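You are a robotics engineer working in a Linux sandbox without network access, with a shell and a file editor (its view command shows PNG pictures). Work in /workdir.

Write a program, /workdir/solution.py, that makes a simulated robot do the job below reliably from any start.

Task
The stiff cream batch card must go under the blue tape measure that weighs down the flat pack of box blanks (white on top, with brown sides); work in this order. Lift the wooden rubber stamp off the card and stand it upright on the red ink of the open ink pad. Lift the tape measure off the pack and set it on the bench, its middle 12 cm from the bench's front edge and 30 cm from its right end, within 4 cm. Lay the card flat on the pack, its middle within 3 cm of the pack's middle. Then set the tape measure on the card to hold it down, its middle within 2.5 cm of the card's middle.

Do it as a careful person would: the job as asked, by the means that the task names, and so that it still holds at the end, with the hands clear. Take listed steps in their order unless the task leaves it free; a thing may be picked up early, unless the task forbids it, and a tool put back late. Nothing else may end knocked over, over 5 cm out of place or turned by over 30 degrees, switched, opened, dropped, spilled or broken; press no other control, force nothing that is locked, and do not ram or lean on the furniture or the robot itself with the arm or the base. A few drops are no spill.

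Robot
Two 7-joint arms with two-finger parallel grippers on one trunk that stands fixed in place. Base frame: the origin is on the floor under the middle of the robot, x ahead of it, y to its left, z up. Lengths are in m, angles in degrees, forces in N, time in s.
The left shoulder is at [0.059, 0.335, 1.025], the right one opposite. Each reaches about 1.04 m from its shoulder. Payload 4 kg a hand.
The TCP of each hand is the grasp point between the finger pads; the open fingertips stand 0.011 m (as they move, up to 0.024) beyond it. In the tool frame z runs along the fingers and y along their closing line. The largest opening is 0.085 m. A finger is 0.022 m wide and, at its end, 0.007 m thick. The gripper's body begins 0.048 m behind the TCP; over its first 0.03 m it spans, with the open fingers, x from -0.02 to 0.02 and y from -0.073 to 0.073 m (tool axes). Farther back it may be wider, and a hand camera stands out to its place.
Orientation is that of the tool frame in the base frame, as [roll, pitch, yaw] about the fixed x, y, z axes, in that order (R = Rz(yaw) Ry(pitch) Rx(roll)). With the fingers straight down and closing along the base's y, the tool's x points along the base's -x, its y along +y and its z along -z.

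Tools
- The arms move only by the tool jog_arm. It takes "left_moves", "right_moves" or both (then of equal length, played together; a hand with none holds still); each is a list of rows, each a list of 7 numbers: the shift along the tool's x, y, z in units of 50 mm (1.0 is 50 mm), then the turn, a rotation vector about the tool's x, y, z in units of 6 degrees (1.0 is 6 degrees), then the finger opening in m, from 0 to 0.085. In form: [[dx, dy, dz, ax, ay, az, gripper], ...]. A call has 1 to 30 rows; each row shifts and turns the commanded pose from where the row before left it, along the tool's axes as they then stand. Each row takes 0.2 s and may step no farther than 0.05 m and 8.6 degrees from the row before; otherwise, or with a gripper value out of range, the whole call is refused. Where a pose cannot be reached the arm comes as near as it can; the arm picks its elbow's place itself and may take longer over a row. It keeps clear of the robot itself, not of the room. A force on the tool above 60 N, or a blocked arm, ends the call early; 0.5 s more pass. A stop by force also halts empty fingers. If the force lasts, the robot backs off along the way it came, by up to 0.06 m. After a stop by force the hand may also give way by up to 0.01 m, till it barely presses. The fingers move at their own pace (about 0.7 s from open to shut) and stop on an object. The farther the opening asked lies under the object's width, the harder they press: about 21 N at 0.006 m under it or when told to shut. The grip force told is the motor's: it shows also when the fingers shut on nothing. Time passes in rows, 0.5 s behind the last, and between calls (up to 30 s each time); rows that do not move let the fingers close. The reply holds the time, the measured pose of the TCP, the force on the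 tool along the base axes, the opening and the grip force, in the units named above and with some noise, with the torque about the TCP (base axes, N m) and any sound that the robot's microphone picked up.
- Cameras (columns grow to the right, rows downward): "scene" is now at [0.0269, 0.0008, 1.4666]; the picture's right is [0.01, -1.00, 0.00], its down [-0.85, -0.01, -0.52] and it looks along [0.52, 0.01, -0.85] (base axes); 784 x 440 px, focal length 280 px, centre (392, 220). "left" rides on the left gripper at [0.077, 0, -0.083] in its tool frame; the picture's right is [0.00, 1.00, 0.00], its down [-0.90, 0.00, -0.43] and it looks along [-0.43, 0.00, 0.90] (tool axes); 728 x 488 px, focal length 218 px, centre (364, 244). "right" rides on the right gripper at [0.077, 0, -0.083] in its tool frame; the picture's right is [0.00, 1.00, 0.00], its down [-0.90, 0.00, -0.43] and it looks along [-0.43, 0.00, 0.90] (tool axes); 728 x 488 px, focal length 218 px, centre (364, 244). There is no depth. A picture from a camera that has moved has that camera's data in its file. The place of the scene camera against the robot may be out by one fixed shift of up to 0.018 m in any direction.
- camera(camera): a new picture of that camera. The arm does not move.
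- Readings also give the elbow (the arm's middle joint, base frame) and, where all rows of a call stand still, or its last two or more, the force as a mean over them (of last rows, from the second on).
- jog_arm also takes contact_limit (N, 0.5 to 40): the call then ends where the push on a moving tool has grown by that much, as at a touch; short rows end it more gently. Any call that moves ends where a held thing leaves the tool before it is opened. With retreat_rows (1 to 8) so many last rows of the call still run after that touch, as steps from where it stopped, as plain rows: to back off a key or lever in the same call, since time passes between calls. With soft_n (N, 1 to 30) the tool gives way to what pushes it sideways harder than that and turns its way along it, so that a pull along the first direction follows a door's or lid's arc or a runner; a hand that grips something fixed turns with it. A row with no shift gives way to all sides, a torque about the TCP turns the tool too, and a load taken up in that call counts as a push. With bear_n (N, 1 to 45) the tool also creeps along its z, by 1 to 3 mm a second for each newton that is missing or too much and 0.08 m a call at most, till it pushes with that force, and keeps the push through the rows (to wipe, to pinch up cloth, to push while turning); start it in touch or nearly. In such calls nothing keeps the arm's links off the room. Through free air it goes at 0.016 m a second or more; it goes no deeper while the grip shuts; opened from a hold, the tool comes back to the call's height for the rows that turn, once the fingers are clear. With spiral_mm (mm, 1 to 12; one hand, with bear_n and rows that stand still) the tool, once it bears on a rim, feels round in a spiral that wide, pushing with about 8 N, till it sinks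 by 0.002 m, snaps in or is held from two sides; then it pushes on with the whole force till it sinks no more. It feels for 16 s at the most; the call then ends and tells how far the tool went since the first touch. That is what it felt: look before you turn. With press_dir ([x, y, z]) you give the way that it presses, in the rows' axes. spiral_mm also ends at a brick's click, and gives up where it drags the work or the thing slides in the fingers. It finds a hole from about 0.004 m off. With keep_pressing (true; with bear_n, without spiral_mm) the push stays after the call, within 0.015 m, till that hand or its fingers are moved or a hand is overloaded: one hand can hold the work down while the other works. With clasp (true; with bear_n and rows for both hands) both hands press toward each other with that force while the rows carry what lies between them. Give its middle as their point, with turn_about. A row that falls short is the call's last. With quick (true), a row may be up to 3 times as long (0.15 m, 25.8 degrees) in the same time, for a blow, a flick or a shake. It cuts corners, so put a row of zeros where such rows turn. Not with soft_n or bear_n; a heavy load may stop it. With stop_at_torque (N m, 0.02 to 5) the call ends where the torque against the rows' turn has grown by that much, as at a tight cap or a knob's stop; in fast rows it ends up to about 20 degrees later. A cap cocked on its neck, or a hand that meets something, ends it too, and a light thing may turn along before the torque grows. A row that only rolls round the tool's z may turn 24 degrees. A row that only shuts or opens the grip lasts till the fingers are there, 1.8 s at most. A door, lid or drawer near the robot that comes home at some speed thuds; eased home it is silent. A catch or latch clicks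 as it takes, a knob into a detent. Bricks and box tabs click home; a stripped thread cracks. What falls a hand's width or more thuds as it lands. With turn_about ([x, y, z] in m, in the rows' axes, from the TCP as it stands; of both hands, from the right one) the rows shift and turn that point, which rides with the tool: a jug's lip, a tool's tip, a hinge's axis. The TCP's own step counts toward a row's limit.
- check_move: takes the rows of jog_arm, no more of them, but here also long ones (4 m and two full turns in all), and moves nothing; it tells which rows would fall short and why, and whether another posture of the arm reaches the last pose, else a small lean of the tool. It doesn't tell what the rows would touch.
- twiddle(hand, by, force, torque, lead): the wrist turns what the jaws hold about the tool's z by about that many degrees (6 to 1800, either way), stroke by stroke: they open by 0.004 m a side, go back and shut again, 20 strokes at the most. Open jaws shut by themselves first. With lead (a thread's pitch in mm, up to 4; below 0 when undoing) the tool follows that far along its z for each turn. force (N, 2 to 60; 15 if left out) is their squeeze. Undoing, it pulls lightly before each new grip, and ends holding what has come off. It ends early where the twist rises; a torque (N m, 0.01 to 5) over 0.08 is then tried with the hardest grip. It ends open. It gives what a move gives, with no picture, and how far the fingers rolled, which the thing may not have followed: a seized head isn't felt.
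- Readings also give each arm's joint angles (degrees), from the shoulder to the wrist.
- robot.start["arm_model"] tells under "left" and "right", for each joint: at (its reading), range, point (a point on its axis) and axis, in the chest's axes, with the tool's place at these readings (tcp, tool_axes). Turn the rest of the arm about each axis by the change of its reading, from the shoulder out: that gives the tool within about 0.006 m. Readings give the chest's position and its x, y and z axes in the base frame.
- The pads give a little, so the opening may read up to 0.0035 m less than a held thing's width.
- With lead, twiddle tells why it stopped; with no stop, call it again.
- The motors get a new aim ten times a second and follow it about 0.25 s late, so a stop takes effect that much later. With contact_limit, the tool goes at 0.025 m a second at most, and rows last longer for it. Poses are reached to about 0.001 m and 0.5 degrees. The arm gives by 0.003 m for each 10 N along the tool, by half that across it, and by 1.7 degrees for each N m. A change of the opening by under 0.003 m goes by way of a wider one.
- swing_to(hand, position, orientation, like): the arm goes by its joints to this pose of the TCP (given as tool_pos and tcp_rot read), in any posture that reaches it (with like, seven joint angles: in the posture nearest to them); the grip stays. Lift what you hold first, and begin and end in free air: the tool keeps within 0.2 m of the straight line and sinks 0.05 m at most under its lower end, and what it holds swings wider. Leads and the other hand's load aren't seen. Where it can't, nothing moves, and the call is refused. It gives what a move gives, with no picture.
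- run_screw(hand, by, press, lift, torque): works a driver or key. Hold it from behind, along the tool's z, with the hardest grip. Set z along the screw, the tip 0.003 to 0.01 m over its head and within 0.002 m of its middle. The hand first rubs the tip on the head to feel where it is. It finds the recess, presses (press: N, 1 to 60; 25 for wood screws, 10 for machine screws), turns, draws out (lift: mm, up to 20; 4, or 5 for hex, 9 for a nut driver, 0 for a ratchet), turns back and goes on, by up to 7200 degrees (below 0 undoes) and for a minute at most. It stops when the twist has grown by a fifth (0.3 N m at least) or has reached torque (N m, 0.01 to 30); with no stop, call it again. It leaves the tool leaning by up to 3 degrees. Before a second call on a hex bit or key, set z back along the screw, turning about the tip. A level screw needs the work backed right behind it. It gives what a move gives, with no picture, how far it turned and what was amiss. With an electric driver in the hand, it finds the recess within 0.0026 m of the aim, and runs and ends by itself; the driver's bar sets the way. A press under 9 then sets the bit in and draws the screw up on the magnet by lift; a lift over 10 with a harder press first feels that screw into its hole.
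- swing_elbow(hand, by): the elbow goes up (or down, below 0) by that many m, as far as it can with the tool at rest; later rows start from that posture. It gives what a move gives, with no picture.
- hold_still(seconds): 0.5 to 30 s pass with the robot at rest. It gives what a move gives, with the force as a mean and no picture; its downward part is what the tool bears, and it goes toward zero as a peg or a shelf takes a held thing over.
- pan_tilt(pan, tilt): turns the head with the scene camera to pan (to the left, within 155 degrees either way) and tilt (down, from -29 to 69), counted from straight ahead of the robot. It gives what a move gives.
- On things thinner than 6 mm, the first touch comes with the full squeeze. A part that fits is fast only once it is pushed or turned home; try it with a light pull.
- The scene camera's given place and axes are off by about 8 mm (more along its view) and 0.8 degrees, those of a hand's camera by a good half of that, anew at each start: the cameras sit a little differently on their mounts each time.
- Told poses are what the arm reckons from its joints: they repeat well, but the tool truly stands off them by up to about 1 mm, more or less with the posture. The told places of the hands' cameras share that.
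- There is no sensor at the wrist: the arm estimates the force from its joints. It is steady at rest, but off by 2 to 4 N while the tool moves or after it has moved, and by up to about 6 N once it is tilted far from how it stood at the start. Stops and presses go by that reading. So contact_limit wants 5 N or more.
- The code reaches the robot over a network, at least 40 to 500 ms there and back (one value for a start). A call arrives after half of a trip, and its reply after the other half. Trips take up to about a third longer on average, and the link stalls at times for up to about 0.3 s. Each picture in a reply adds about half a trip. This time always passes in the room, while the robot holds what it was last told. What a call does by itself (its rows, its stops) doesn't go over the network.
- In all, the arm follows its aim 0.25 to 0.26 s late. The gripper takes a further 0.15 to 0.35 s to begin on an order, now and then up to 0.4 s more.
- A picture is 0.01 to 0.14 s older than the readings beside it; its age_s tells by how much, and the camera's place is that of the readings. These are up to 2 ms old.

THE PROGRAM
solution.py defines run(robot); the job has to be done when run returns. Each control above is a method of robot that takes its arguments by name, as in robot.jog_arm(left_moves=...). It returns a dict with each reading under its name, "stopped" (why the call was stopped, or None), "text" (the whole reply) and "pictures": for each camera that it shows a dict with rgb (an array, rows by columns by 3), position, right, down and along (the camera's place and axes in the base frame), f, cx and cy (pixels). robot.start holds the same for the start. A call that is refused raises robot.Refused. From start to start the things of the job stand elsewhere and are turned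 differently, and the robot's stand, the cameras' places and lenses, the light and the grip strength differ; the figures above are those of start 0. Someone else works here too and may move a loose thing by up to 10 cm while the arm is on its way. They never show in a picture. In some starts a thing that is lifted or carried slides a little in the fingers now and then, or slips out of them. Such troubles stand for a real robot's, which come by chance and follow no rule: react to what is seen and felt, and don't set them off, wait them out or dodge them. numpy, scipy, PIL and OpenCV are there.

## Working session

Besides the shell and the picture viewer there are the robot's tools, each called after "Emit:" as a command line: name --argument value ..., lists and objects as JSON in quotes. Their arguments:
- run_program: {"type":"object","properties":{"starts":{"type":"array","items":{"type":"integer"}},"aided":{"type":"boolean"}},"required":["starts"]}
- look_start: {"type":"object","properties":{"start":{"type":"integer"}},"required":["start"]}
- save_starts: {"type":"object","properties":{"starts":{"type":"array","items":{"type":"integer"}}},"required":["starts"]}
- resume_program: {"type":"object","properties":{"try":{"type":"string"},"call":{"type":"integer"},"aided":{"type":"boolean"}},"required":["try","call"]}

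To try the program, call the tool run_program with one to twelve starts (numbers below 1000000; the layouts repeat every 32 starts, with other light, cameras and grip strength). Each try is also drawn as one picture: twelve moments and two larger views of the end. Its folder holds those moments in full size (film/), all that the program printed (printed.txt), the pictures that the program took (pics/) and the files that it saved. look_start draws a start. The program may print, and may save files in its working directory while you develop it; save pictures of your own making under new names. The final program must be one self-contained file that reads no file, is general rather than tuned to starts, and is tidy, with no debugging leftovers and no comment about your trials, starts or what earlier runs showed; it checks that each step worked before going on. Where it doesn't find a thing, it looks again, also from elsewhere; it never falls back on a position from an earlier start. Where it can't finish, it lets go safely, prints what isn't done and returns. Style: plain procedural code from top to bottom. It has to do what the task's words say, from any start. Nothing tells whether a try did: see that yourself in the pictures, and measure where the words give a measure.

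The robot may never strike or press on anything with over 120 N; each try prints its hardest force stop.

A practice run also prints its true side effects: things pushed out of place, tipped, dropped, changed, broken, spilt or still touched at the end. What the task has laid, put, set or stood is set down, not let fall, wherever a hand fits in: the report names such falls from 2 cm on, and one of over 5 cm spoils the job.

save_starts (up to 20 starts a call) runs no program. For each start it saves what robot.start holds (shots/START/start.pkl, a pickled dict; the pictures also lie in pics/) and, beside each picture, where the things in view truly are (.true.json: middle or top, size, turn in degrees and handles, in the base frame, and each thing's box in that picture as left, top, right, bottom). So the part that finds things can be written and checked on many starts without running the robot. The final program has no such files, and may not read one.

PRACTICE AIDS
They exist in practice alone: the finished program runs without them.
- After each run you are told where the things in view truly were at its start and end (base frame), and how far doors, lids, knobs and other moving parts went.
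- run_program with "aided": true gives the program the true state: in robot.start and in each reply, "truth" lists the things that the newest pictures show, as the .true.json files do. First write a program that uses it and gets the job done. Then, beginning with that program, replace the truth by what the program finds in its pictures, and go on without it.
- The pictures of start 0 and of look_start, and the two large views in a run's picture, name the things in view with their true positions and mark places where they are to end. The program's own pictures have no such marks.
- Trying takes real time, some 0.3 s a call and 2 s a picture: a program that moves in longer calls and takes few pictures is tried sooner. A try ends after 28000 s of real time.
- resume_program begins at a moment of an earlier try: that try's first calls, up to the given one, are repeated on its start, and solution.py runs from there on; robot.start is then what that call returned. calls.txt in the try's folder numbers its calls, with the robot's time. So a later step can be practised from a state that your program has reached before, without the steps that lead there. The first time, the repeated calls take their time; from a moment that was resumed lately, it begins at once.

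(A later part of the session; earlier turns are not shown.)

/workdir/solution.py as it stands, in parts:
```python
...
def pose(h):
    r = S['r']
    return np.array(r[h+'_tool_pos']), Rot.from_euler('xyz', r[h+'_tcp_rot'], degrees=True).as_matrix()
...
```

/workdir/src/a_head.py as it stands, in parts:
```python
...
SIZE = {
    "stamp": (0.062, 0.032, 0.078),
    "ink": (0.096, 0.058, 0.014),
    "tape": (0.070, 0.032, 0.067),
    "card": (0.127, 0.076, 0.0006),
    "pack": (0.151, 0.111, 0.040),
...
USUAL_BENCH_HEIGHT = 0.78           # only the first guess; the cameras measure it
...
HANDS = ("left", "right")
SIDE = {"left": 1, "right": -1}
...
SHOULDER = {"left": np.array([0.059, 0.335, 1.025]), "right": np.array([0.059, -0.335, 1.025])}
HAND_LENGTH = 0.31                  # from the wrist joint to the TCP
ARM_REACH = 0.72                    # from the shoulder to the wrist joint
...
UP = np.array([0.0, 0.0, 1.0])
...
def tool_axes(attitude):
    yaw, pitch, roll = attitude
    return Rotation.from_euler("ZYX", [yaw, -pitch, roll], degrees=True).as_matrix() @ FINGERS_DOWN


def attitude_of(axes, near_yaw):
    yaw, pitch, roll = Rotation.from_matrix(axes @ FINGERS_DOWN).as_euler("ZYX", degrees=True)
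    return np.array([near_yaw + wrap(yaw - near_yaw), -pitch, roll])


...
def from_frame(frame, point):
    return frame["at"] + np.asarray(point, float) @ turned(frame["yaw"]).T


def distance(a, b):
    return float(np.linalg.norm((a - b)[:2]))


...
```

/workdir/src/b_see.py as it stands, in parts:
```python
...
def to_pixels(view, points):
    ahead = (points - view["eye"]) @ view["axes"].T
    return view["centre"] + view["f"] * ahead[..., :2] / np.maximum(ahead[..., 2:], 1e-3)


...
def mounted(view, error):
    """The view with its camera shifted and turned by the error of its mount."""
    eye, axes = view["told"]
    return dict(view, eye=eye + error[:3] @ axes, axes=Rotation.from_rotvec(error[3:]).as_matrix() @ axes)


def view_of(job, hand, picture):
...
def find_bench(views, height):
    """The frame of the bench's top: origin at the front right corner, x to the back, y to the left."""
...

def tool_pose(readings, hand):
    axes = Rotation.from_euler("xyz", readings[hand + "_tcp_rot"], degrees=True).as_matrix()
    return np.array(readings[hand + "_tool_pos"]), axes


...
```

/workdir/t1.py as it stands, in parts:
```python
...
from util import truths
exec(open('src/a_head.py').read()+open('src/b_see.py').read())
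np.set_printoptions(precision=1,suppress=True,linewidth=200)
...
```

```bash
cd /workdir; python3 - <<'E'
s=open('src/b_see.py').read()
i=s.index('def tool_pose'); tail=s[i:]; s=s[:i]
open('src/b_see.py','w').write(s)
open('src/a_head.py','a').write(tail)
E
cat > src/c_move.py <<'E'
# ---------------------------------------------------------------- moving

def tcp_of(job, hand):
    return np.array(job["readings"][hand + "_tool_pos"])


def wrist_offset(hand, tcp, attitude):
    return tcp - HAND_LENGTH * tool_axes(attitude)[:, 2] - SHOULDER[hand]


def within_reach(hand, tcp, attitude):
    """The TCP drawn towards the shoulder as far as the arm's length calls for."""
    offset = wrist_offset(hand, tcp, attitude)
    level = np.linalg.norm(offset[:2])
    spare = np.sqrt(max((ARM_REACH - 0.005) ** 2 - offset[2] ** 2, 0.0)) - level
    return tcp + min(spare, 0.0) * np.array([*offset[:2], 0.0]) / level


def steps_along(job, hand, path, step, turn):
    """Short steps from where the hand is through a path of (TCP, attitude) pairs."""
    poses = [(tcp_of(job, hand), job["attitude"][hand])]
    for tcp, attitude in path:
        from_tcp, from_attitude = poses[-1]
        count = int(max(np.linalg.norm(tcp - from_tcp) / step, np.linalg.norm(attitude - from_attitude) / turn)) + 1
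        poses += list(zip(np.linspace(from_tcp, tcp, count + 1), np.linspace(from_attitude, attitude, count + 1)))[1:]
    return poses


def rows_of(poses, opening):
    rows = []
    for (tcp, attitude), (next_tcp, next_attitude) in zip(poses, poses[1:]):
        axes = tool_axes(attitude)
        turn = Rotation.from_matrix(axes.T @ tool_axes(next_attitude)).as_rotvec(degrees=True)
        rows.append([*((next_tcp - tcp) @ axes / 0.05).tolist(), *(turn / 6).tolist(), float(opening)])
    return rows


def play(job, hand, poses, **options):
    """Jog through the poses. Returns why the robot stopped early, or None."""
    rows = rows_of(poses, job["opening"][hand])
    for first in range(0, len(rows), 30):
        part = rows[first:first + 30]
        job["readings"] = job["robot"].jog_arm(**{hand + "_moves": part}, **options)
        midway_yaw = poses[first + len(part) // 2][1][0]
        job["attitude"][hand] = attitude_of(tool_pose(job["readings"], hand)[1], midway_yaw)
        if job["readings"]["stopped"]:
            return job["readings"]["stopped"]
    return None


def move(job, hand, tcp, attitude=None, step=0.03, turn=6.0, **options):
    attitude = job["attitude"][hand] if attitude is None else np.array(attitude, float)
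    return play(job, hand, steps_along(job, hand, [(tcp, attitude)], step, turn), **options)


def is_at(job, hand, tcp, attitude, tolerance=0.004):
    return (np.linalg.norm(tcp_of(job, hand) - tcp) < tolerance
            and np.abs(job["attitude"][hand] - attitude).max() < 3)


def can_follow(job, hand, path):
    poses = steps_along(job, hand, path, 0.2, 40.0)
    try:
        reply = job["robot"].check_move(**{hand + "_moves": rows_of(poses, job["opening"][hand])})
    except job["robot"].Refused:
        return False
    return "every row is in reach" in reply["text"]


def set_fingers(job, hand, opening):
    """Open or shut the fingers and return how far apart they then are."""
    job["opening"][hand] = opening
    play(job, hand, [(tcp_of(job, hand), job["attitude"][hand])] * 6)
    return job["readings"][hand + "_gripper_width"]


def route(job, hand, tcp, attitude):
    """A path to the pose that stays above what stands on the bench."""
    clear = job["bench"]["at"][2] + 0.17
    here = tcp_of(job, hand)
    ends = [(here, job["attitude"][hand]), (tcp, np.array(attitude, float))]
    if distance(here, tcp) < 0.04 and np.abs(ends[0][1] - ends[1][1]).max() < 20:
        return ends[1:]
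    return [(point + max(clear - point[2], 0.0) * UP, angles) for point, angles in ends] + ends[1:]


def travel(job, hand, tcp, attitude):
    """Take the empty hand to a pose. Returns whether it got there."""
    poses = steps_along(job, hand, route(job, hand, tcp, attitude), 0.036, 7.5)
    poses[1:-1] = [(within_reach(hand, point, angles), angles) for point, angles in poses[1:-1]]
    steps = steps_along(job, hand, poses[1:], 0.048, 8.4)
    if play(job, hand, steps) is None and not is_at(job, hand, tcp, attitude, 0.002):
        move(job, hand, tcp, attitude)
    return is_at(job, hand, tcp, attitude)


def facing(hand, bearing, lean):
    """The attitude with the fingers leaning towards a bearing and the camera above them."""
    return np.array([bearing + 180.0 * SIDE[hand], -lean, 0.0])


def bearing_to(hand, point):
    offset = point - SHOULDER[hand]
    return np.degrees(np.arctan2(offset[1], offset[0]))


def backed_off(point, attitude, gap):
    return point - gap * tool_axes(attitude)[:, 2]


def stand_by(job, hand):
    """Park the hand high on its own side, where its camera watches the other hand's work."""
    bench = job["bench"]["at"]
    post = np.array([max(bench[0] - 0.03, 0.45), 0.45 * SIDE[hand], bench[2] + 0.29])
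    attitude = facing(hand, -40 * SIDE[hand], 25)
    job["opening"][hand] = 0.085
    if not is_at(job, hand, post, attitude, 0.02):
        travel(job, hand, post, attitude)


def hover_over(job, hand, point, gap=0.2, swing=0.0, lean=25.0):
    """Point the fingers at a place from some way off, so that the camera sees it ahead of them."""
    attitude = facing(hand, bearing_to(hand, point) + swing, lean)
    return travel(job, hand, within_reach(hand, backed_off(point, attitude, gap), attitude), attitude)


E
cat > src/d_survey.py <<'E'
# ---------------------------------------------------------------- surveying

def adjust_cameras(job, sightings):
    """Solve for the errors of the camera mounts and the bench's height.

    Each sighting is a view, a thing's name and the pixel of its middle. Returns the worst miss in pixels.
    """
    names = sorted({name for _, name, _ in sightings})

    def misses(x):
        places = {name: np.array([*x[13 + 2 * i:15 + 2 * i], x[12] + SIZE[name][2]]) for i, name in enumerate(names)}
        errors = dict(zip(HANDS, x[:12].reshape(2, 6)))
        seen = [to_pixels(mounted(view, errors[view["hand"]]), places[name]) - pixel for view, name, pixel in sightings]
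        return np.concatenate(seen + [0.5 * x[:12] / np.tile([0.004] * 3 + [0.007] * 3, 2)])

    guess = np.concatenate([np.zeros(12), job["bench"]["at"][2:]] + [job["things"][name]["at"][:2] for name in names])
    solved = least_squares(misses, guess, loss="soft_l1", f_scale=0.7, x_scale=0.005)
    job["mount"] = dict(zip(HANDS, solved.x[:12].reshape(2, 6)))
    job["bench"]["at"][2] = solved.x[12]
    return np.abs(solved.fun[:-12]).max()


E
cat src/a_head.py src/b_see.py src/c_move.py > solution.py; cat >> solution.py <<'E'
import pickle
def run(robot):
    job = {"robot": robot, "readings": robot.start, "things": {}, "mount": {h: np.zeros(6) for h in HANDS},
           "opening": {h: 0.085 for h in HANDS},
           "attitude": {h: attitude_of(tool_pose(robot.start, h)[1], 140 * SIDE[h]) for h in HANDS}}
    V = [view_of(job, h, robot.start["pictures"][h]) for h in HANDS]
    job["bench"] = b = find_bench(V, USUAL_BENCH_HEIGHT)
    log = []
    def snap(tag, h):
        r = robot.camera(camera=h)
        log.append((tag, h, r["pictures"][h], {k: v for k, v in job["readings"].items() if k != 'pictures'}, r.get('truth')))
    e = b["at"][0]
    for h, y in (("right", -0.2), ("left", 0.2)):
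        print(h, travel(job, h, np.array([max(e - 0.04, 0.44), y, 1.07]), facing(h, 0, 25)), job["readings"][h+"_joint angles"])
    for h in HANDS: snap('survey', h)
    stand_by(job, "left")
    for h, p in (("right", from_frame(b, [0.12, 0.55, 0.0])), ("left", from_frame(b, [0.12, 0.65, 0.0]))):
        for sw, lean, gap in ((-60, 15, 0.22), (0, 45, 0.24), (70, 30, 0.2), (150, 0, 0.2)):
            ok = hover_over(job, h, p, gap, sw * -SIDE[h], lean)
            print(h, sw, ok, np.round(job["readings"][h+"_joint angles"]), job["readings"]["time_s"])
            snap('cal', h)
        stand_by(job, h)
    for h in HANDS: snap('post', h)
    pickle.dump((log, robot.start['truth']), open('log.pkl', 'wb'))
E
```

```text
(no output)
```

Emit:
run_program --starts '[7,13,16,19]' --aided true

```text
start 7: the program ran to its end; ended at 56 s after 26 calls; force stops 0; side effects: none; picture: runs/008_start7/film.png
truly, at the start (base frame, m): rubber stamp middle [0.64, -0.08, 0.82], turned -90.0 degrees; pad top [0.916, -0.213, 0.794], turned -178.0 degrees; tape measure middle [0.7, 0.16, 0.853], turned -90.0 degrees; checking bench top top [0.69, 0.25, 0.78], turned -90.0 degrees; batch card middle [0.64, -0.08, 0.78], turned -90.0 degrees; pack of box blanks middle [0.7, 0.2, 0.8], turned 0.0 degrees
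truly, at the end (base frame, m): rubber stamp middle [0.64, -0.08, 0.82], turned -90.0 degrees; pad top [0.916, -0.213, 0.794], turned -178.0 degrees; tape measure middle [0.7, 0.16, 0.853], turned -90.0 degrees; checking bench top top [0.69, 0.25, 0.78], turned -90.0 degrees; batch card middle [0.64, -0.08, 0.78], turned -90.0 degrees; pack of box blanks middle [0.7, 0.2, 0.8], turned 0.0 degrees; light bulb middle [0.869, 0.427, 0.83], turned -70.0 degrees; light bulb middle [0.869, 0.489, 0.83], turned -90.0 degrees; light bulb middle [0.869, 0.551, 0.83], turned -110.0 degrees
truly, parts that move: sample box flap turns from 0 (shut) to 150 (open) degrees: -0 at the start, -0 to -0 on the way, -0 at the end; empty bulb box flap turns from 0 (shut) to 150 (open) degrees: 125 at the start, 125 to 125 on the way, 125 at the end; empty bulb box flap turns from 0 (shut) to 150 (open) degrees: 125 at the start, 125 to 125 on the way, 125 at the end; empty bulb box flap turns from 0 (shut) to 150 (open) degrees: 125 at the start, 125 to 125 on the way, 125 at the end
right True [-2.2, 7.0, -27.3, 100.7, 16.7, 51.1, -32.2]
left True [25.3, 5.4, 3.4, 101.9, 11.4, 49.8, -27.5]
right -60 True [ 31.  46. -14.  50.  26.  81. -78.] 18.3
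right 0 True [   2.   17.  -28.  131.  145.   14. -142.] 23.1
right 70 True [ -2.  51. -12.  52. 158. -78. -85.] 27.1
right 150 True [ 32.  56.  30.  30. 155. -96. -22.] 30.8
left -60 True [ 46.  46.  28.  51.  -6.  79. -62.] 39.6
left 0 True [ 39.  15.  19. 133.  27. -14. -27.] 42.7
left 70 True [-20.  74. -94.  52.  53.  87.  59.] 47.4
left 150 True [ 13.  67. -81.  26.  72. 107. 134.] 51.0

start 13: the program ran to its end; ended at 58 s after 26 calls; force stops 0; side effects: none; picture: runs/008_start13/film.png
truly, at the start (base frame, m): rubber stamp middle [0.54, -0.03, 0.82], turned -90.0 degrees; pad top [0.726, -0.096, 0.794], turned -2.0 degrees; tape measure middle [0.6, 0.21, 0.853], turned -90.0 degrees; checking bench top top [0.59, 0.3, 0.78], turned -90.0 degrees; batch card middle [0.54, -0.03, 0.78], turned -90.0 degrees; pack of box blanks middle [0.6, 0.25, 0.8], turned 0.0 degrees; sample box flap middle [0.767, 0.13, 0.876], turned to -0.0 degrees (shut 0.0, open 150.0); empty bulb box flap middle [0.813, 0.21, 0.901], turned to 125.0 degrees (shut 0.0, open 150.0); empty bulb box flap middle [0.813, 0.29, 0.901], turned to 125.0 degrees (shut 0.0, open 150.0); empty bulb box middle [0.77, 0.21, 0.828], turned -90.0 degrees; empty bulb box middle [0.77, 0.29, 0.828], turned -90.0 degrees; sample box middle [0.77, 0.13, 0.828], turned -90.0 degrees; ink pad middle [0.727, -0.06, 0.788], turned -2.0 degrees; light bulb middle [0.769, 0.477, 0.83], turned -70.0 degrees
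truly, at the end (base frame, m): rubber stamp middle [0.54, -0.03, 0.82], turned -90.0 degrees; pad top [0.726, -0.096, 0.794], turned -2.0 degrees; tape measure middle [0.6, 0.21, 0.853], turned -90.0 degrees; checking bench top top [0.59, 0.3, 0.78], turned -90.0 degrees; batch card middle [0.54, -0.03, 0.78], turned -90.0 degrees; pack of box blanks middle [0.6, 0.25, 0.8], turned 0.0 degrees; light bulb middle [0.769, 0.477, 0.83], turned -70.0 degrees; light bulb middle [0.769, 0.539, 0.83], turned -90.0 degrees; light bulb middle [0.769, 0.601, 0.83], turned -110.0 degrees; empty bulb box flap middle [0.813, 0.29, 0.901], turned to 125.0 degrees (shut 0.0, open 150.0); sponge middle [0.78, -0.38, 0.796]; empty bulb box middle [0.77, 0.29, 0.828], turned -90.0 degrees; light bulb middle [0.769, 0.663, 0.83], turned -130.0 degrees
truly, parts that move: sample box flap turns from 0 (shut) to 150 (open) degrees: -0 at the start, -0 to -0 on the way, -0 at the end; empty bulb box flap turns from 0 (shut) to 150 (open) degrees: 125 at the start, 125 to 125 on the way, 125 at the end; empty bulb box flap turns from 0 (shut) to 150 (open) degrees: 125 at the start, 125 to 125 on the way, 125 at the end; empty bulb box flap turns from 0 (shut) to 150 (open) degrees: 125 at the start, 125 to 125 on the way, 125 at the end
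right True [0.3, -1.9, -25.7, 109.1, 12.7, 50.7, -32.4]
left True [-38.3, -3.1, -61.1, 108.9, 9.1, 49.6, -28.0]
right -60 True [ 35.  37. -20.  68.  28.  75. -85.] 18.1
right 0 True [  -0.   11.  -36.  141.  158.   17. -156.] 22.6
right 70 True [ -9.  47. -36.  69. 176. -68. -92.] 25.7
right 150 True [ 35.  44.   5.  52. 176. -84. -28.] 29.2
left -60 True [ 44.  29.  10.  80.  10.  67. -74.] 38.3
left 0 False [  40.    2.   12.  145.  153.   11. -160.] 43.3
left 70 True [-15.  38. -21.  80. 161. -66. -80.] 49.7
left 150 True [ 36.  38.  23.  67. 166. -78. -20.] 53.2

start 16: the program ran to its end; ended at 53 s after 25 calls; force stops 0; side effects: none; picture: runs/008_start16/film.png
truly, at the start (base frame, m): rubber stamp middle [0.59, -0.08, 0.82], turned -90.0 degrees; pad top [0.916, -0.246, 0.794], turned -3.0 degrees; tape measure middle [0.65, 0.16, 0.853], turned -90.0 degrees; checking bench top top [0.64, 0.25, 0.78], turned -90.0 degrees; batch card middle [0.59, -0.08, 0.78], turned -90.0 degrees; pack of box blanks middle [0.65, 0.2, 0.8], turned 0.0 degrees; sample box flap middle [0.817, 0.08, 0.876], turned to -0.0 degrees (shut 0.0, open 150.0)
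truly, at the end (base frame, m): rubber stamp middle [0.59, -0.08, 0.82], turned -90.0 degrees; pad top [0.916, -0.246, 0.794], turned -3.0 degrees; tape measure middle [0.65, 0.16, 0.853], turned -90.0 degrees; checking bench top top [0.64, 0.25, 0.78], turned -90.0 degrees; batch card middle [0.59, -0.08, 0.78], turned -90.0 degrees; pack of box blanks middle [0.65, 0.2, 0.8], turned 0.0 degrees; light bulb middle [0.819, 0.427, 0.83], turned -70.0 degrees; light bulb middle [0.819, 0.489, 0.83], turned -90.0 degrees; light bulb middle [0.819, 0.551, 0.83], turned -110.0 degrees
truly, parts that move: sample box flap turns from 0 (shut) to 150 (open) degrees: -0 at the start, -0 to -0 on the way, -0 at the end; empty bulb box flap turns from 0 (shut) to 150 (open) degrees: 125 at the start, 125 to 125 on the way, 125 at the end; empty bulb box flap turns from 0 (shut) to 150 (open) degrees: 125 at the start, 125 to 125 on the way, 125 at the end; empty bulb box flap turns from 0 (shut) to 150 (open) degrees: 125 at the start, 125 to 125 on the way, 125 at the end
right True [-26.8, 1.6, -53.3, 106.7, 15.7, 50.7, -33.7]
left True [8.8, 0.0, -16.6, 107.5, 13.3, 50.3, -32.0]
right -60 True [ 24.  41. -29.  63.  34.  79. -87.] 18.1
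right 0 True [ -12.   15.  -43.  138.  146.   18. -143.] 22.1
right 70 True [ -8.  46. -23.  65. 166. -72. -86.] 25.2
right 150 True [ 36.  48.  27.  48. 160. -87. -20.] 28.7
left -60 True [ 58.  43.  42.  63. -15.  75. -56.] 37.5
left 0 True [ 51.  11.  28. 139.  26. -16. -25.] 40.4
left 70 True [  8.  45.  11.  64. 142. -79. -73.] 44.4
left 150 True [ 38.  50.  31.  45. 157. -89. -19.] 47.8

start 19: the program ran to its end; ended at 64 s after 26 calls; force stops 0; side effects: none; picture: runs/008_start19/film.png
truly, at the start (base frame, m): rubber stamp middle [0.64, 0.02, 0.82], turned -90.0 degrees; pad top [0.798, -0.006, 0.794], turned -168.0 degrees; tape measure middle [0.7, 0.26, 0.853], turned -90.0 degrees; checking bench top top [0.69, 0.35, 0.78], turned -90.0 degrees; batch card middle [0.64, 0.02, 0.78], turned -90.0 degrees; pack of box blanks middle [0.7, 0.3, 0.8], turned 0.0 degrees
truly, at the end (base frame, m): rubber stamp middle [0.64, 0.02, 0.82], turned -90.0 degrees; pad top [0.798, -0.006, 0.794], turned -168.0 degrees; tape measure middle [0.7, 0.26, 0.853], turned -90.0 degrees; checking bench top top [0.69, 0.35, 0.78], turned -90.0 degrees; batch card middle [0.64, 0.02, 0.78], turned -90.0 degrees; pack of box blanks middle [0.7, 0.3, 0.8], turned 0.0 degrees; light bulb middle [0.869, 0.527, 0.83], turned -70.0 degrees; light bulb middle [0.869, 0.589, 0.83], turned -90.0 degrees; empty bulb box flap middle [0.913, 0.34, 0.901], turned to 125.0 degrees (shut 0.0, open 150.0); empty bulb box middle [0.87, 0.34, 0.828], turned -90.0 degrees
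truly, parts that move: sample box flap turns from 0 (shut) to 150 (open) degrees: -0 at the start, -0 to -0 on the way, -0 at the end; empty bulb box flap turns from 0 (shut) to 150 (open) degrees: 125 at the start, 125 to 125 on the way, 125 at the end; empty bulb box flap turns from 0 (shut) to 150 (open) degrees: 125 at the start, 125 to 125 on the way, 125 at the end; empty bulb box flap turns from 0 (shut) to 150 (open) degrees: 125 at the start, 125 to 125 on the way, 125 at the end; print button slides from 0 (shut) to 4 (open) mm: -0 at the start, -0 to -0 on the way, -0 at the end
right True [21.1, 6.2, -1.0, 101.0, 12.0, 50.0, -27.9]
left True [5.9, 6.8, -17.8, 100.6, 15.0, 50.4, -30.5]
right -60 True [ 42.  55.   2.  31.  12.  89. -69.] 20.1
right 0 True [ 51.  20.  26. 125.  49. -14. -50.] 24.2
right 70 True [ 13.  59.   8.  34. 143. -89. -85.] 30.1
right 150 True [ 38.  56.  28.  31. 157. -96. -22.] 34.5
left -60 True [ 36.  40.  17.  60.   3.  75. -67.] 44.2
left 0 True [ 54.  14.  46. 138.  45. -19. -45.] 48.1
left 70 True [  6.  48.  28.  62. 131. -85. -68.] 52.5
left 150 True [ 27.  51.  32.  42. 155. -91. -19.] 56.7
```

```bash
cd /workdir; ls; ls runs; wc -l src/*; cat src/a_head.py
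```

```text
base.py
cols.py
kin.py
mont.py
pics
runs
shots
solution.py
src
start0
summ.py
t1.py
util.py
view
003_start1
004_start1
005_start1
006_start1
007_start1
008_start13
008_start16
008_start19
008_start7
  136 src/a_head.py
  246 src/b_see.py
  126 src/c_move.py
   22 src/d_survey.py
  530 total
"""Put the batch card under the tape measure that weighs down the pack of box blanks.

The two hand cameras find the things by fitting their outlines to the colours in the pictures.
The card is too thin to take from above, so it is pushed over the bench's edge and pinched there.
Lengths are in m and angles in degrees. A hand's attitude is (yaw, pitch, roll): all zero with
the fingers down and closing along y; pitch leans them towards the yaw's heading.
"""
import cv2
import numpy as np
from scipy.optimize import least_squares
from scipy.spatial.transform import Rotation

# The things: length, width, height.
SIZE = {
    "stamp": (0.062, 0.032, 0.078),
    "ink": (0.096, 0.058, 0.014),
    "tape": (0.070, 0.032, 0.067),
    "card": (0.127, 0.076, 0.0006),
    "pack": (0.151, 0.111, 0.040),
}
KNOB_HEIGHT = 0.062
USUAL_BENCH_HEIGHT = 0.78           # only the first guess; the cameras measure it
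TAPE_SPOT = (0.12, 0.30)            # from the bench's front edge and from its right end

# The robot.
HANDS = ("left", "right")
SIDE = {"left": 1, "right": -1}
OTHER = {"left": "right", "right": "left"}
SHOULDER = {"left": np.array([0.059, 0.335, 1.025]), "right": np.array([0.059, -0.335, 1.025])}
HAND_LENGTH = 0.31                  # from the wrist joint to the TCP
ARM_REACH = 0.72                    # from the shoulder to the wrist joint
FINGER_HALF_WIDTH = 0.011
FINGERS_DOWN = np.diag([-1.0, 1.0, -1.0])
UP = np.array([0.0, 0.0, 1.0])


# ---------------------------------------------------------------- geometry

def heading(yaw):
    return np.array([np.cos(np.radians(yaw)), np.sin(np.radians(yaw)), 0.0])


def turned(yaw):
    return np.column_stack([heading(yaw), heading(yaw + 90), UP])


def wrap(angle, period=360):
    return (angle + period / 2) % period - period / 2


def tool_axes(attitude):
    yaw, pitch, roll = attitude
    return Rotation.from_euler("ZYX", [yaw, -pitch, roll], degrees=True).as_matrix() @ FINGERS_DOWN


def attitude_of(axes, near_yaw):
    yaw, pitch, roll = Rotation.from_matrix(axes @ FINGERS_DOWN).as_euler("ZYX", degrees=True)
    return np.array([near_yaw + wrap(yaw - near_yaw), -pitch, roll])


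def in_frame(frame, point):
    """A point in the axes of a thing or of the bench; both have an origin "at" and a "yaw"."""
    return (point - frame["at"]) @ turned(frame["yaw"])


def from_frame(frame, point):
    return frame["at"] + np.asarray(point, float) @ turned(frame["yaw"]).T


def distance(a, b):
    return float(np.linalg.norm((a - b)[:2]))


def slab(length, width, low, high):
    return np.array([[x * length / 2, y * width / 2, z] for z in (high, low)
                     for x, y in ((1, 1), (-1, 1), (-1, -1), (1, -1))])


def lathed(*profile):
    return np.array([radius * heading(a) + z * UP for z, radius in profile for a in range(0, 360, 30)])


def tape_case():
    length, width, height = SIZE["tape"]
    rim = [(length / 2 * c, height / 2 * (1 + s)) for c, s, _ in map(heading, range(0, 360, 20))]
    rim += [(0.031, 0.0), (-0.031, 0.0)]
    return np.array([[x, y, z] for x, z in rim for y in (0.001 - width / 2, width / 2 - 0.001)])


# Each thing as convex parts, standing on the origin with its length along x.
PARTS = {
    "stamp": [slab(0.061, 0.031, 0.001, 0.018),
              lathed((0.018, 0.008), (0.038, 0.0075)),
              lathed((0.038, 0.0075), (0.056, 0.015), (0.063, 0.0165), (0.071, 0.014), (0.077, 0.006))],
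    "ink": [slab(*SIZE["ink"][:2], SIZE["ink"][2], SIZE["ink"][2])],
    "tape": [tape_case()],
    "card": [slab(*SIZE["card"][:2], 0.0, SIZE["card"][2])],
    "pack": [slab(*SIZE["pack"][:2], 0.0, SIZE["pack"][2])],
}


def placed(thing, points):
    """Points of the upright thing where it is now. A lying thing has its top towards its -y."""
    points = np.asarray(points, float)
    if thing["lying"]:
        _, width, height = SIZE[thing["name"]]
        points = points[..., [0, 2, 1]] * [1, -1, 1] + [0, height / 2, width / 2]
    return from_frame(thing, points)


def extent(thing):
    length, width, height = SIZE[thing["name"]]
    return np.array([length, height, width] if thing["lying"] else [length, width, height])


def top_of(thing):
    return thing["at"][2] + extent(thing)[2]


def is_over(thing, point, margin=0.0):
    return bool(np.all(np.abs(in_frame(thing, point))[:2] <= extent(thing)[:2] / 2 + margin))


def tool_pose(readings, hand):
    axes = Rotation.from_euler("xyz", readings[hand + "_tcp_rot"], degrees=True).as_matrix()
    return np.array(readings[hand + "_tool_pos"]), axes


def hand_balls(opening):
    """Balls that cover the fingers, gripper, camera and wrist: x, y, z in the tool frame and radius."""
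    balls = [(0, side * y, z, radius) for side in (1, -1) for y, z, radius in
             ((opening / 2 + 0.004, 0.010, 0.012), (opening / 2 + 0.010, -0.020, 0.017), (0.052, -0.062, 0.023))]
    balls += [(0, 0, z, 0.046) for z in (-0.095, -0.15, -0.2, -0.25, -0.3)]
    return np.array(balls + [(0.077, 0, -0.085, 0.03), (0.045, 0, -0.155, 0.045)])
```

```bash
cd /workdir; cat src/b_see.py
```

```text
# ---------------------------------------------------------------- pictures

def to_pixels(view, points):
    ahead = (points - view["eye"]) @ view["axes"].T
    return view["centre"] + view["f"] * ahead[..., :2] / np.maximum(ahead[..., 2:], 1e-3)


def sample(view, image, points):
    """What an image of this view holds at a grid of points in the room; zero outside the picture."""
    pixels = np.clip(to_pixels(view, points), -9, 9999).astype(np.float32)
    return cv2.remap(image.astype(np.float32), pixels, None, cv2.INTER_LINEAR)


def grid_of(frame, xs, ys, z=0.0):
    return from_frame(frame, np.stack(np.broadcast_arrays(xs[:, None], ys[None, :], z), -1))


def colours(rgb, level):
    """Masks of the colours that matter; level is how bright the bench's green is."""
    hue, tint, bright = cv2.split(cv2.cvtColor(np.float32(rgb / 255), cv2.COLOR_RGB2HSV))
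    lit = bright > 0.45 * level
    masks = {
        "green": (hue > 125) & (hue < 185) & (tint > 0.25) & lit,
        "white": (tint < 0.25) & (bright > min(1.02 * level, 0.85)),
        "wood": (hue > 18) & (hue < 55) & (tint > 0.27) & (bright > 0.6 * level),
        "red": ((hue < 16) | (hue > 340)) & (tint > 0.2) & lit,
        "blue": (hue > 200) & (hue < 250) & (tint > 0.25) & lit,
    }
    masks["dark"] = ~np.any(list(masks.values()), axis=0) & ((tint < 0.35) | ~lit)
    return masks


def evidence(name, masks):
    """For each pixel 1 where it speaks for the thing, -1 where against, 0 where it may hide it."""
    green, white, wood, red, blue, dark = (masks[c] for c in ("green", "white", "wood", "red", "blue", "dark"))
    own, hiding = {
        "stamp": (wood, dark),
        "ink": (red, wood),
        "tape": (blue | dark, np.zeros_like(red)),
        "card": (white, wood),
        "pack": (~(green | blue | dark), blue | dark),
    }[name]
    return np.where(own, 1, np.where(hiding, 0, -1)).astype(np.float32)


def unhidden(view, hand, readings):
    """The pixels that neither the camera's own fingers nor the other arm cover."""
    rows, columns = view["rgb"].shape[:2]
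    seen = np.ones((rows, columns), np.uint8)
    gap = 965 * readings[hand + "_gripper_width"]
    tips = 4 + gap / 6
    finger = np.array([(gap - 16, tips), (gap + 32, tips), (gap + 70, 56), (gap + 150, 60), (columns, 400),
                       (0, 400), (0, 120), (gap - 16, 120)])
    for side in (1, -1):
        cv2.fillPoly(seen, [np.int32(view["centre"] + finger * [side, 1])], 0)
    tcp, axes = tool_pose(readings, OTHER[hand])
    wrist = tcp - HAND_LENGTH * axes[:, 2]
    balls = [(tcp + axes @ ball[:3], ball[3]) for ball in hand_balls(readings[OTHER[hand] + "_gripper_width"])]
    balls += [(point, 0.05) for point in np.linspace(wrist, readings[OTHER[hand] + "_elbow"], 9)]
    for point, radius in balls:
        depth = (point - view["eye"]) @ view["axes"][2]
        if depth > 0.05:
            size = view["f"] * (radius + 0.004) * np.linalg.norm(point - view["eye"]) / depth ** 2
            cv2.circle(seen, np.int32(to_pixels(view, point)).tolist(), int(size), 0, -1)
    return seen.astype(np.float32)


def mounted(view, error):
    """The view with its camera shifted and turned by the error of its mount."""
    eye, axes = view["told"]
    return dict(view, eye=eye + error[:3] @ axes, axes=Rotation.from_rotvec(error[3:]).as_matrix() @ axes)


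def view_of(job, hand, picture):
    view = {"hand": hand, "rgb": picture["rgb"], "f": picture["f"],
            "centre": np.array([picture["cx"], picture["cy"]]) - 0.5,
            "told": (np.array(picture["position"]), np.array([picture[a] for a in ("right", "down", "along")]))}
    view = mounted(view, job["mount"][hand])
    green = colours(view["rgb"], 0.6)["green"]
    view["level"] = np.median(view["rgb"][green, 1]) / 255 if green.any() else 0.7
    view["masks"] = colours(cv2.GaussianBlur(view["rgb"], (0, 0), 0.7), view["level"])
    view["seen"] = unhidden(view, hand, job["readings"])
    return view


def take_view(job, hand):
    return view_of(job, hand, job["robot"].camera(camera=hand)["pictures"][hand])


# ---------------------------------------------------------------- finding things

def cut_out(view, thing):
    """An enlarged piece of the view around the thing, or None if the thing is out of the picture."""
    pixels = to_pixels(view, placed(thing, np.vstack(PARTS[thing["name"]])))
    low, high = pixels.min(0), pixels.max(0)
    span = (high - low).max()
    if span > 600 or np.any(high < 0) or np.any(low > view["rgb"].shape[1::-1]):
        return None
    zoom = 130 / span
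    corner = (low + high) / 2 - span
    warp = np.column_stack([np.eye(2), -corner]) * zoom
    rgb = cv2.warpAffine(cv2.GaussianBlur(view["rgb"], (0, 0), 0.5), warp, (260, 260))
    seen = cv2.warpAffine(view["seen"], warp, (260, 260))
    masks = colours(rgb, view["level"])
    says = evidence(thing["name"], masks) * seen
    return dict(view, centre=(view["centre"] - corner) * zoom, f=view["f"] * zoom, masks=masks, seen=seen,
                says=says, soft=cv2.GaussianBlur(says, (0, 0), 1.5), weight=1 / np.sqrt(zoom))


def silhouette(piece, parts):
    mask = np.zeros(piece["seen"].shape, np.uint8)
    for part in parts:
        pixels = np.int32(np.clip(to_pixels(piece, part), -999, 1999) * 16)
        cv2.fillConvexPoly(mask, cv2.convexHull(pixels), 255, cv2.LINE_AA, 4)
    return mask


def parts_of(thing):
    return [placed(thing, part) for part in PARTS[thing["name"]]]


def overlap(pieces, thing):
    parts = parts_of(thing)
    return sum(piece["weight"] * np.vdot(piece["soft"], silhouette(piece, parts)) for piece in pieces)


def likeness(pieces, thing):
    """How well the thing's outline is filled with its colours, less how far these go on around it."""
    inside = area = around = ring_area = whole = blue = 0.0
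    for piece in pieces:
        mask = silhouette(piece, parts_of(thing))
        away = cv2.distanceTransform(np.uint8(mask < 128), cv2.DIST_L2, 3)
        body, ring = away == 0, (away > 4) & (away < 12)
        inside += piece["says"][body].sum()
        area += piece["seen"][body].sum()
        blue += (piece["masks"]["blue"] * piece["seen"])[body].sum()
        around += np.maximum(piece["says"][ring], 0).sum()
        ring_area += piece["seen"][ring].sum()
        whole = max(whole, piece["seen"][body].mean() if body.any() else 0.0)
    if whole < 0.55 or (thing["name"] == "tape" and blue < 0.02 * area):
        return 0.0
    return inside / area - around / max(ring_area, 1.0)


def fit(views, thing, any_yaw=False, any_height=False):
    """The thing moved to where its outline best covers its colours, with its "likeness" there."""
    pieces = [piece for piece in (cut_out(view, thing) for view in views) if piece]
    if any_yaw:
        turns = range(0, 360 if thing["lying"] else 180, 15)
        thing = max((dict(thing, yaw=float(yaw)) for yaw in turns), key=lambda t: overlap(pieces, t))
    shifts = [heading(a) for a in range(0, 360, 45)]
    if any_height:
        sight = views[0]["eye"] - thing["at"]
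        shifts += [sign * 2 * sight / np.linalg.norm(sight) for sign in (1, -1)]
    best = overlap(pieces, thing)
    for step in (0.008, 0.004, 0.002, 0.001, 0.0005, 0.00025):
        turn = np.degrees(2 * step / SIZE[thing["name"]][0])
        for _ in range(8):
            tries = [dict(thing, at=thing["at"] + step * shift) for shift in shifts]
            tries += [dict(thing, yaw=thing["yaw"] + sign * turn) for sign in (1, -1)]
            scores = [overlap(pieces, t) for t in tries]
            if max(scores) <= best:
                break
            best, thing = max(scores), tries[int(np.argmax(scores))]
    return dict(thing, likeness=likeness(pieces, thing))


def likely_places(views, bench, name, height):
    """Places on the bench where a patch of about the thing's size and colour shows at this height."""
    cell = 0.004
    points = grid_of(bench, np.arange(-0.06, 0.56, cell), np.arange(0.0, 1.25, cell), height)
    own = seen = 0.0
    for view in views:
        says = evidence(name, view["masks"]) > 0
        if name == "tape":
            says = says * 0.5 + view["masks"]["blue"]
        own = own + sample(view, says * view["seen"], points)
        seen = seen + sample(view, view["seen"], points)
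    own = own / np.maximum(seen, 1.0)
    size = np.sqrt(SIZE[name][0] * SIZE[name][1]) / cell
    patch = cv2.GaussianBlur(own, (0, 0), 0.3 * size) - cv2.GaussianBlur(own, (0, 0), 0.6 * size)
    patch[:int(0.06 / cell)] = 0
    peaks = np.argwhere((patch == cv2.dilate(patch, np.ones((9, 9)))) & (patch > 0.06))
    return [points[i, j] for i, j in sorted(peaks, key=lambda p: -patch[p[0], p[1]])[:6]]


def supports(job, name):
    """What the thing may rest on besides the bench."""
    names = {"stamp": ("ink", "pack"), "tape": ("pack", "ink")}.get(name, ())
    return [job["things"][n] for n in names if n in job["things"]]


def search(job, views, name):
    """The likeliest of all the places and ways in which the thing may rest."""
    bench = job["bench"]
    best = {"likeness": 0.0}
    for support in [None] + supports(job, name):
        floor = top_of(support) if support else bench["at"][2]
        middle = floor - bench["at"][2] + SIZE[name][2] * (0.3 if name == "stamp" else 0.7)
        for place in likely_places(views, bench, name, middle):
            if support and not is_over(support, place, 0.03):
                continue
            for lying in (False, True) if name in ("stamp", "tape") else (False,):
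                guess = {"name": name, "at": np.array([*place[:2], floor]), "yaw": 0.0, "lying": lying}
                thing = fit(views, guess, any_yaw=True)
                if thing["likeness"] > 0.2:
                    thing = fit(views, thing, any_yaw=True)
                under = [s for s in supports(job, name) if is_over(s, thing["at"], 0.004)]
                rests = bool(under) == bool(support) and in_frame(bench, thing["at"])[0] > 0
                if rests and thing["likeness"] > best["likeness"]:
                    best = thing
    return best


def edge_line(inside, seen, across, along):
    """The straight edge where the green begins in the columns of a grid: its offset and slope."""
    solid = cv2.erode(np.uint8(inside > 0.5), np.ones((6, 1), np.uint8), anchor=(0, 0))
    first = solid.argmax(0)
    columns = np.flatnonzero((first > 4) & (seen[first - 4, np.arange(len(along))] > 0.99))
    if len(columns) < 20:
        return None
    places, offsets = along[columns], across[first[columns]] - (across[1] - across[0]) / 2
    slopes = np.linspace(-0.3, 0.3, 121)
    misses = offsets - slopes[:, None] * places
    misses = np.abs(misses - np.median(misses, axis=1, keepdims=True))
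    straight = misses[np.argmax((misses < 0.003).sum(1))] < 0.004
    return np.polyfit(places[straight], offsets[straight], 1)[::-1] if straight.sum() >= 20 else None


def find_bench(views, height):
    """The frame of the bench's top: origin at the front right corner, x to the back, y to the left."""
    xs, ys = np.arange(0.25, 0.95, 0.0015), np.arange(-0.95, 0.6, 0.0015)
    points = grid_of({"at": height * UP, "yaw": 0.0}, xs, ys)
    seen = sum(sample(view, view["seen"], points) for view in views)
    green = sum(sample(view, view["masks"]["green"] * view["seen"], points) for view in views) / np.maximum(seen, 1)
    front = edge_line(green, seen, xs, ys)
    if front is None:
        return None
    near = (xs > front[0] + 0.01) & (xs < front[0] + 0.22)
    end = edge_line(green[near].T, seen[near].T, ys, xs[near])
    if end is None:
        return None
    x = (front[0] + front[1] * end[0]) / (1 - front[1] * end[1])
    return {"at": np.array([x, end[0] + end[1] * x, height]), "yaw": -np.degrees(np.arctan(front[1]))}
```

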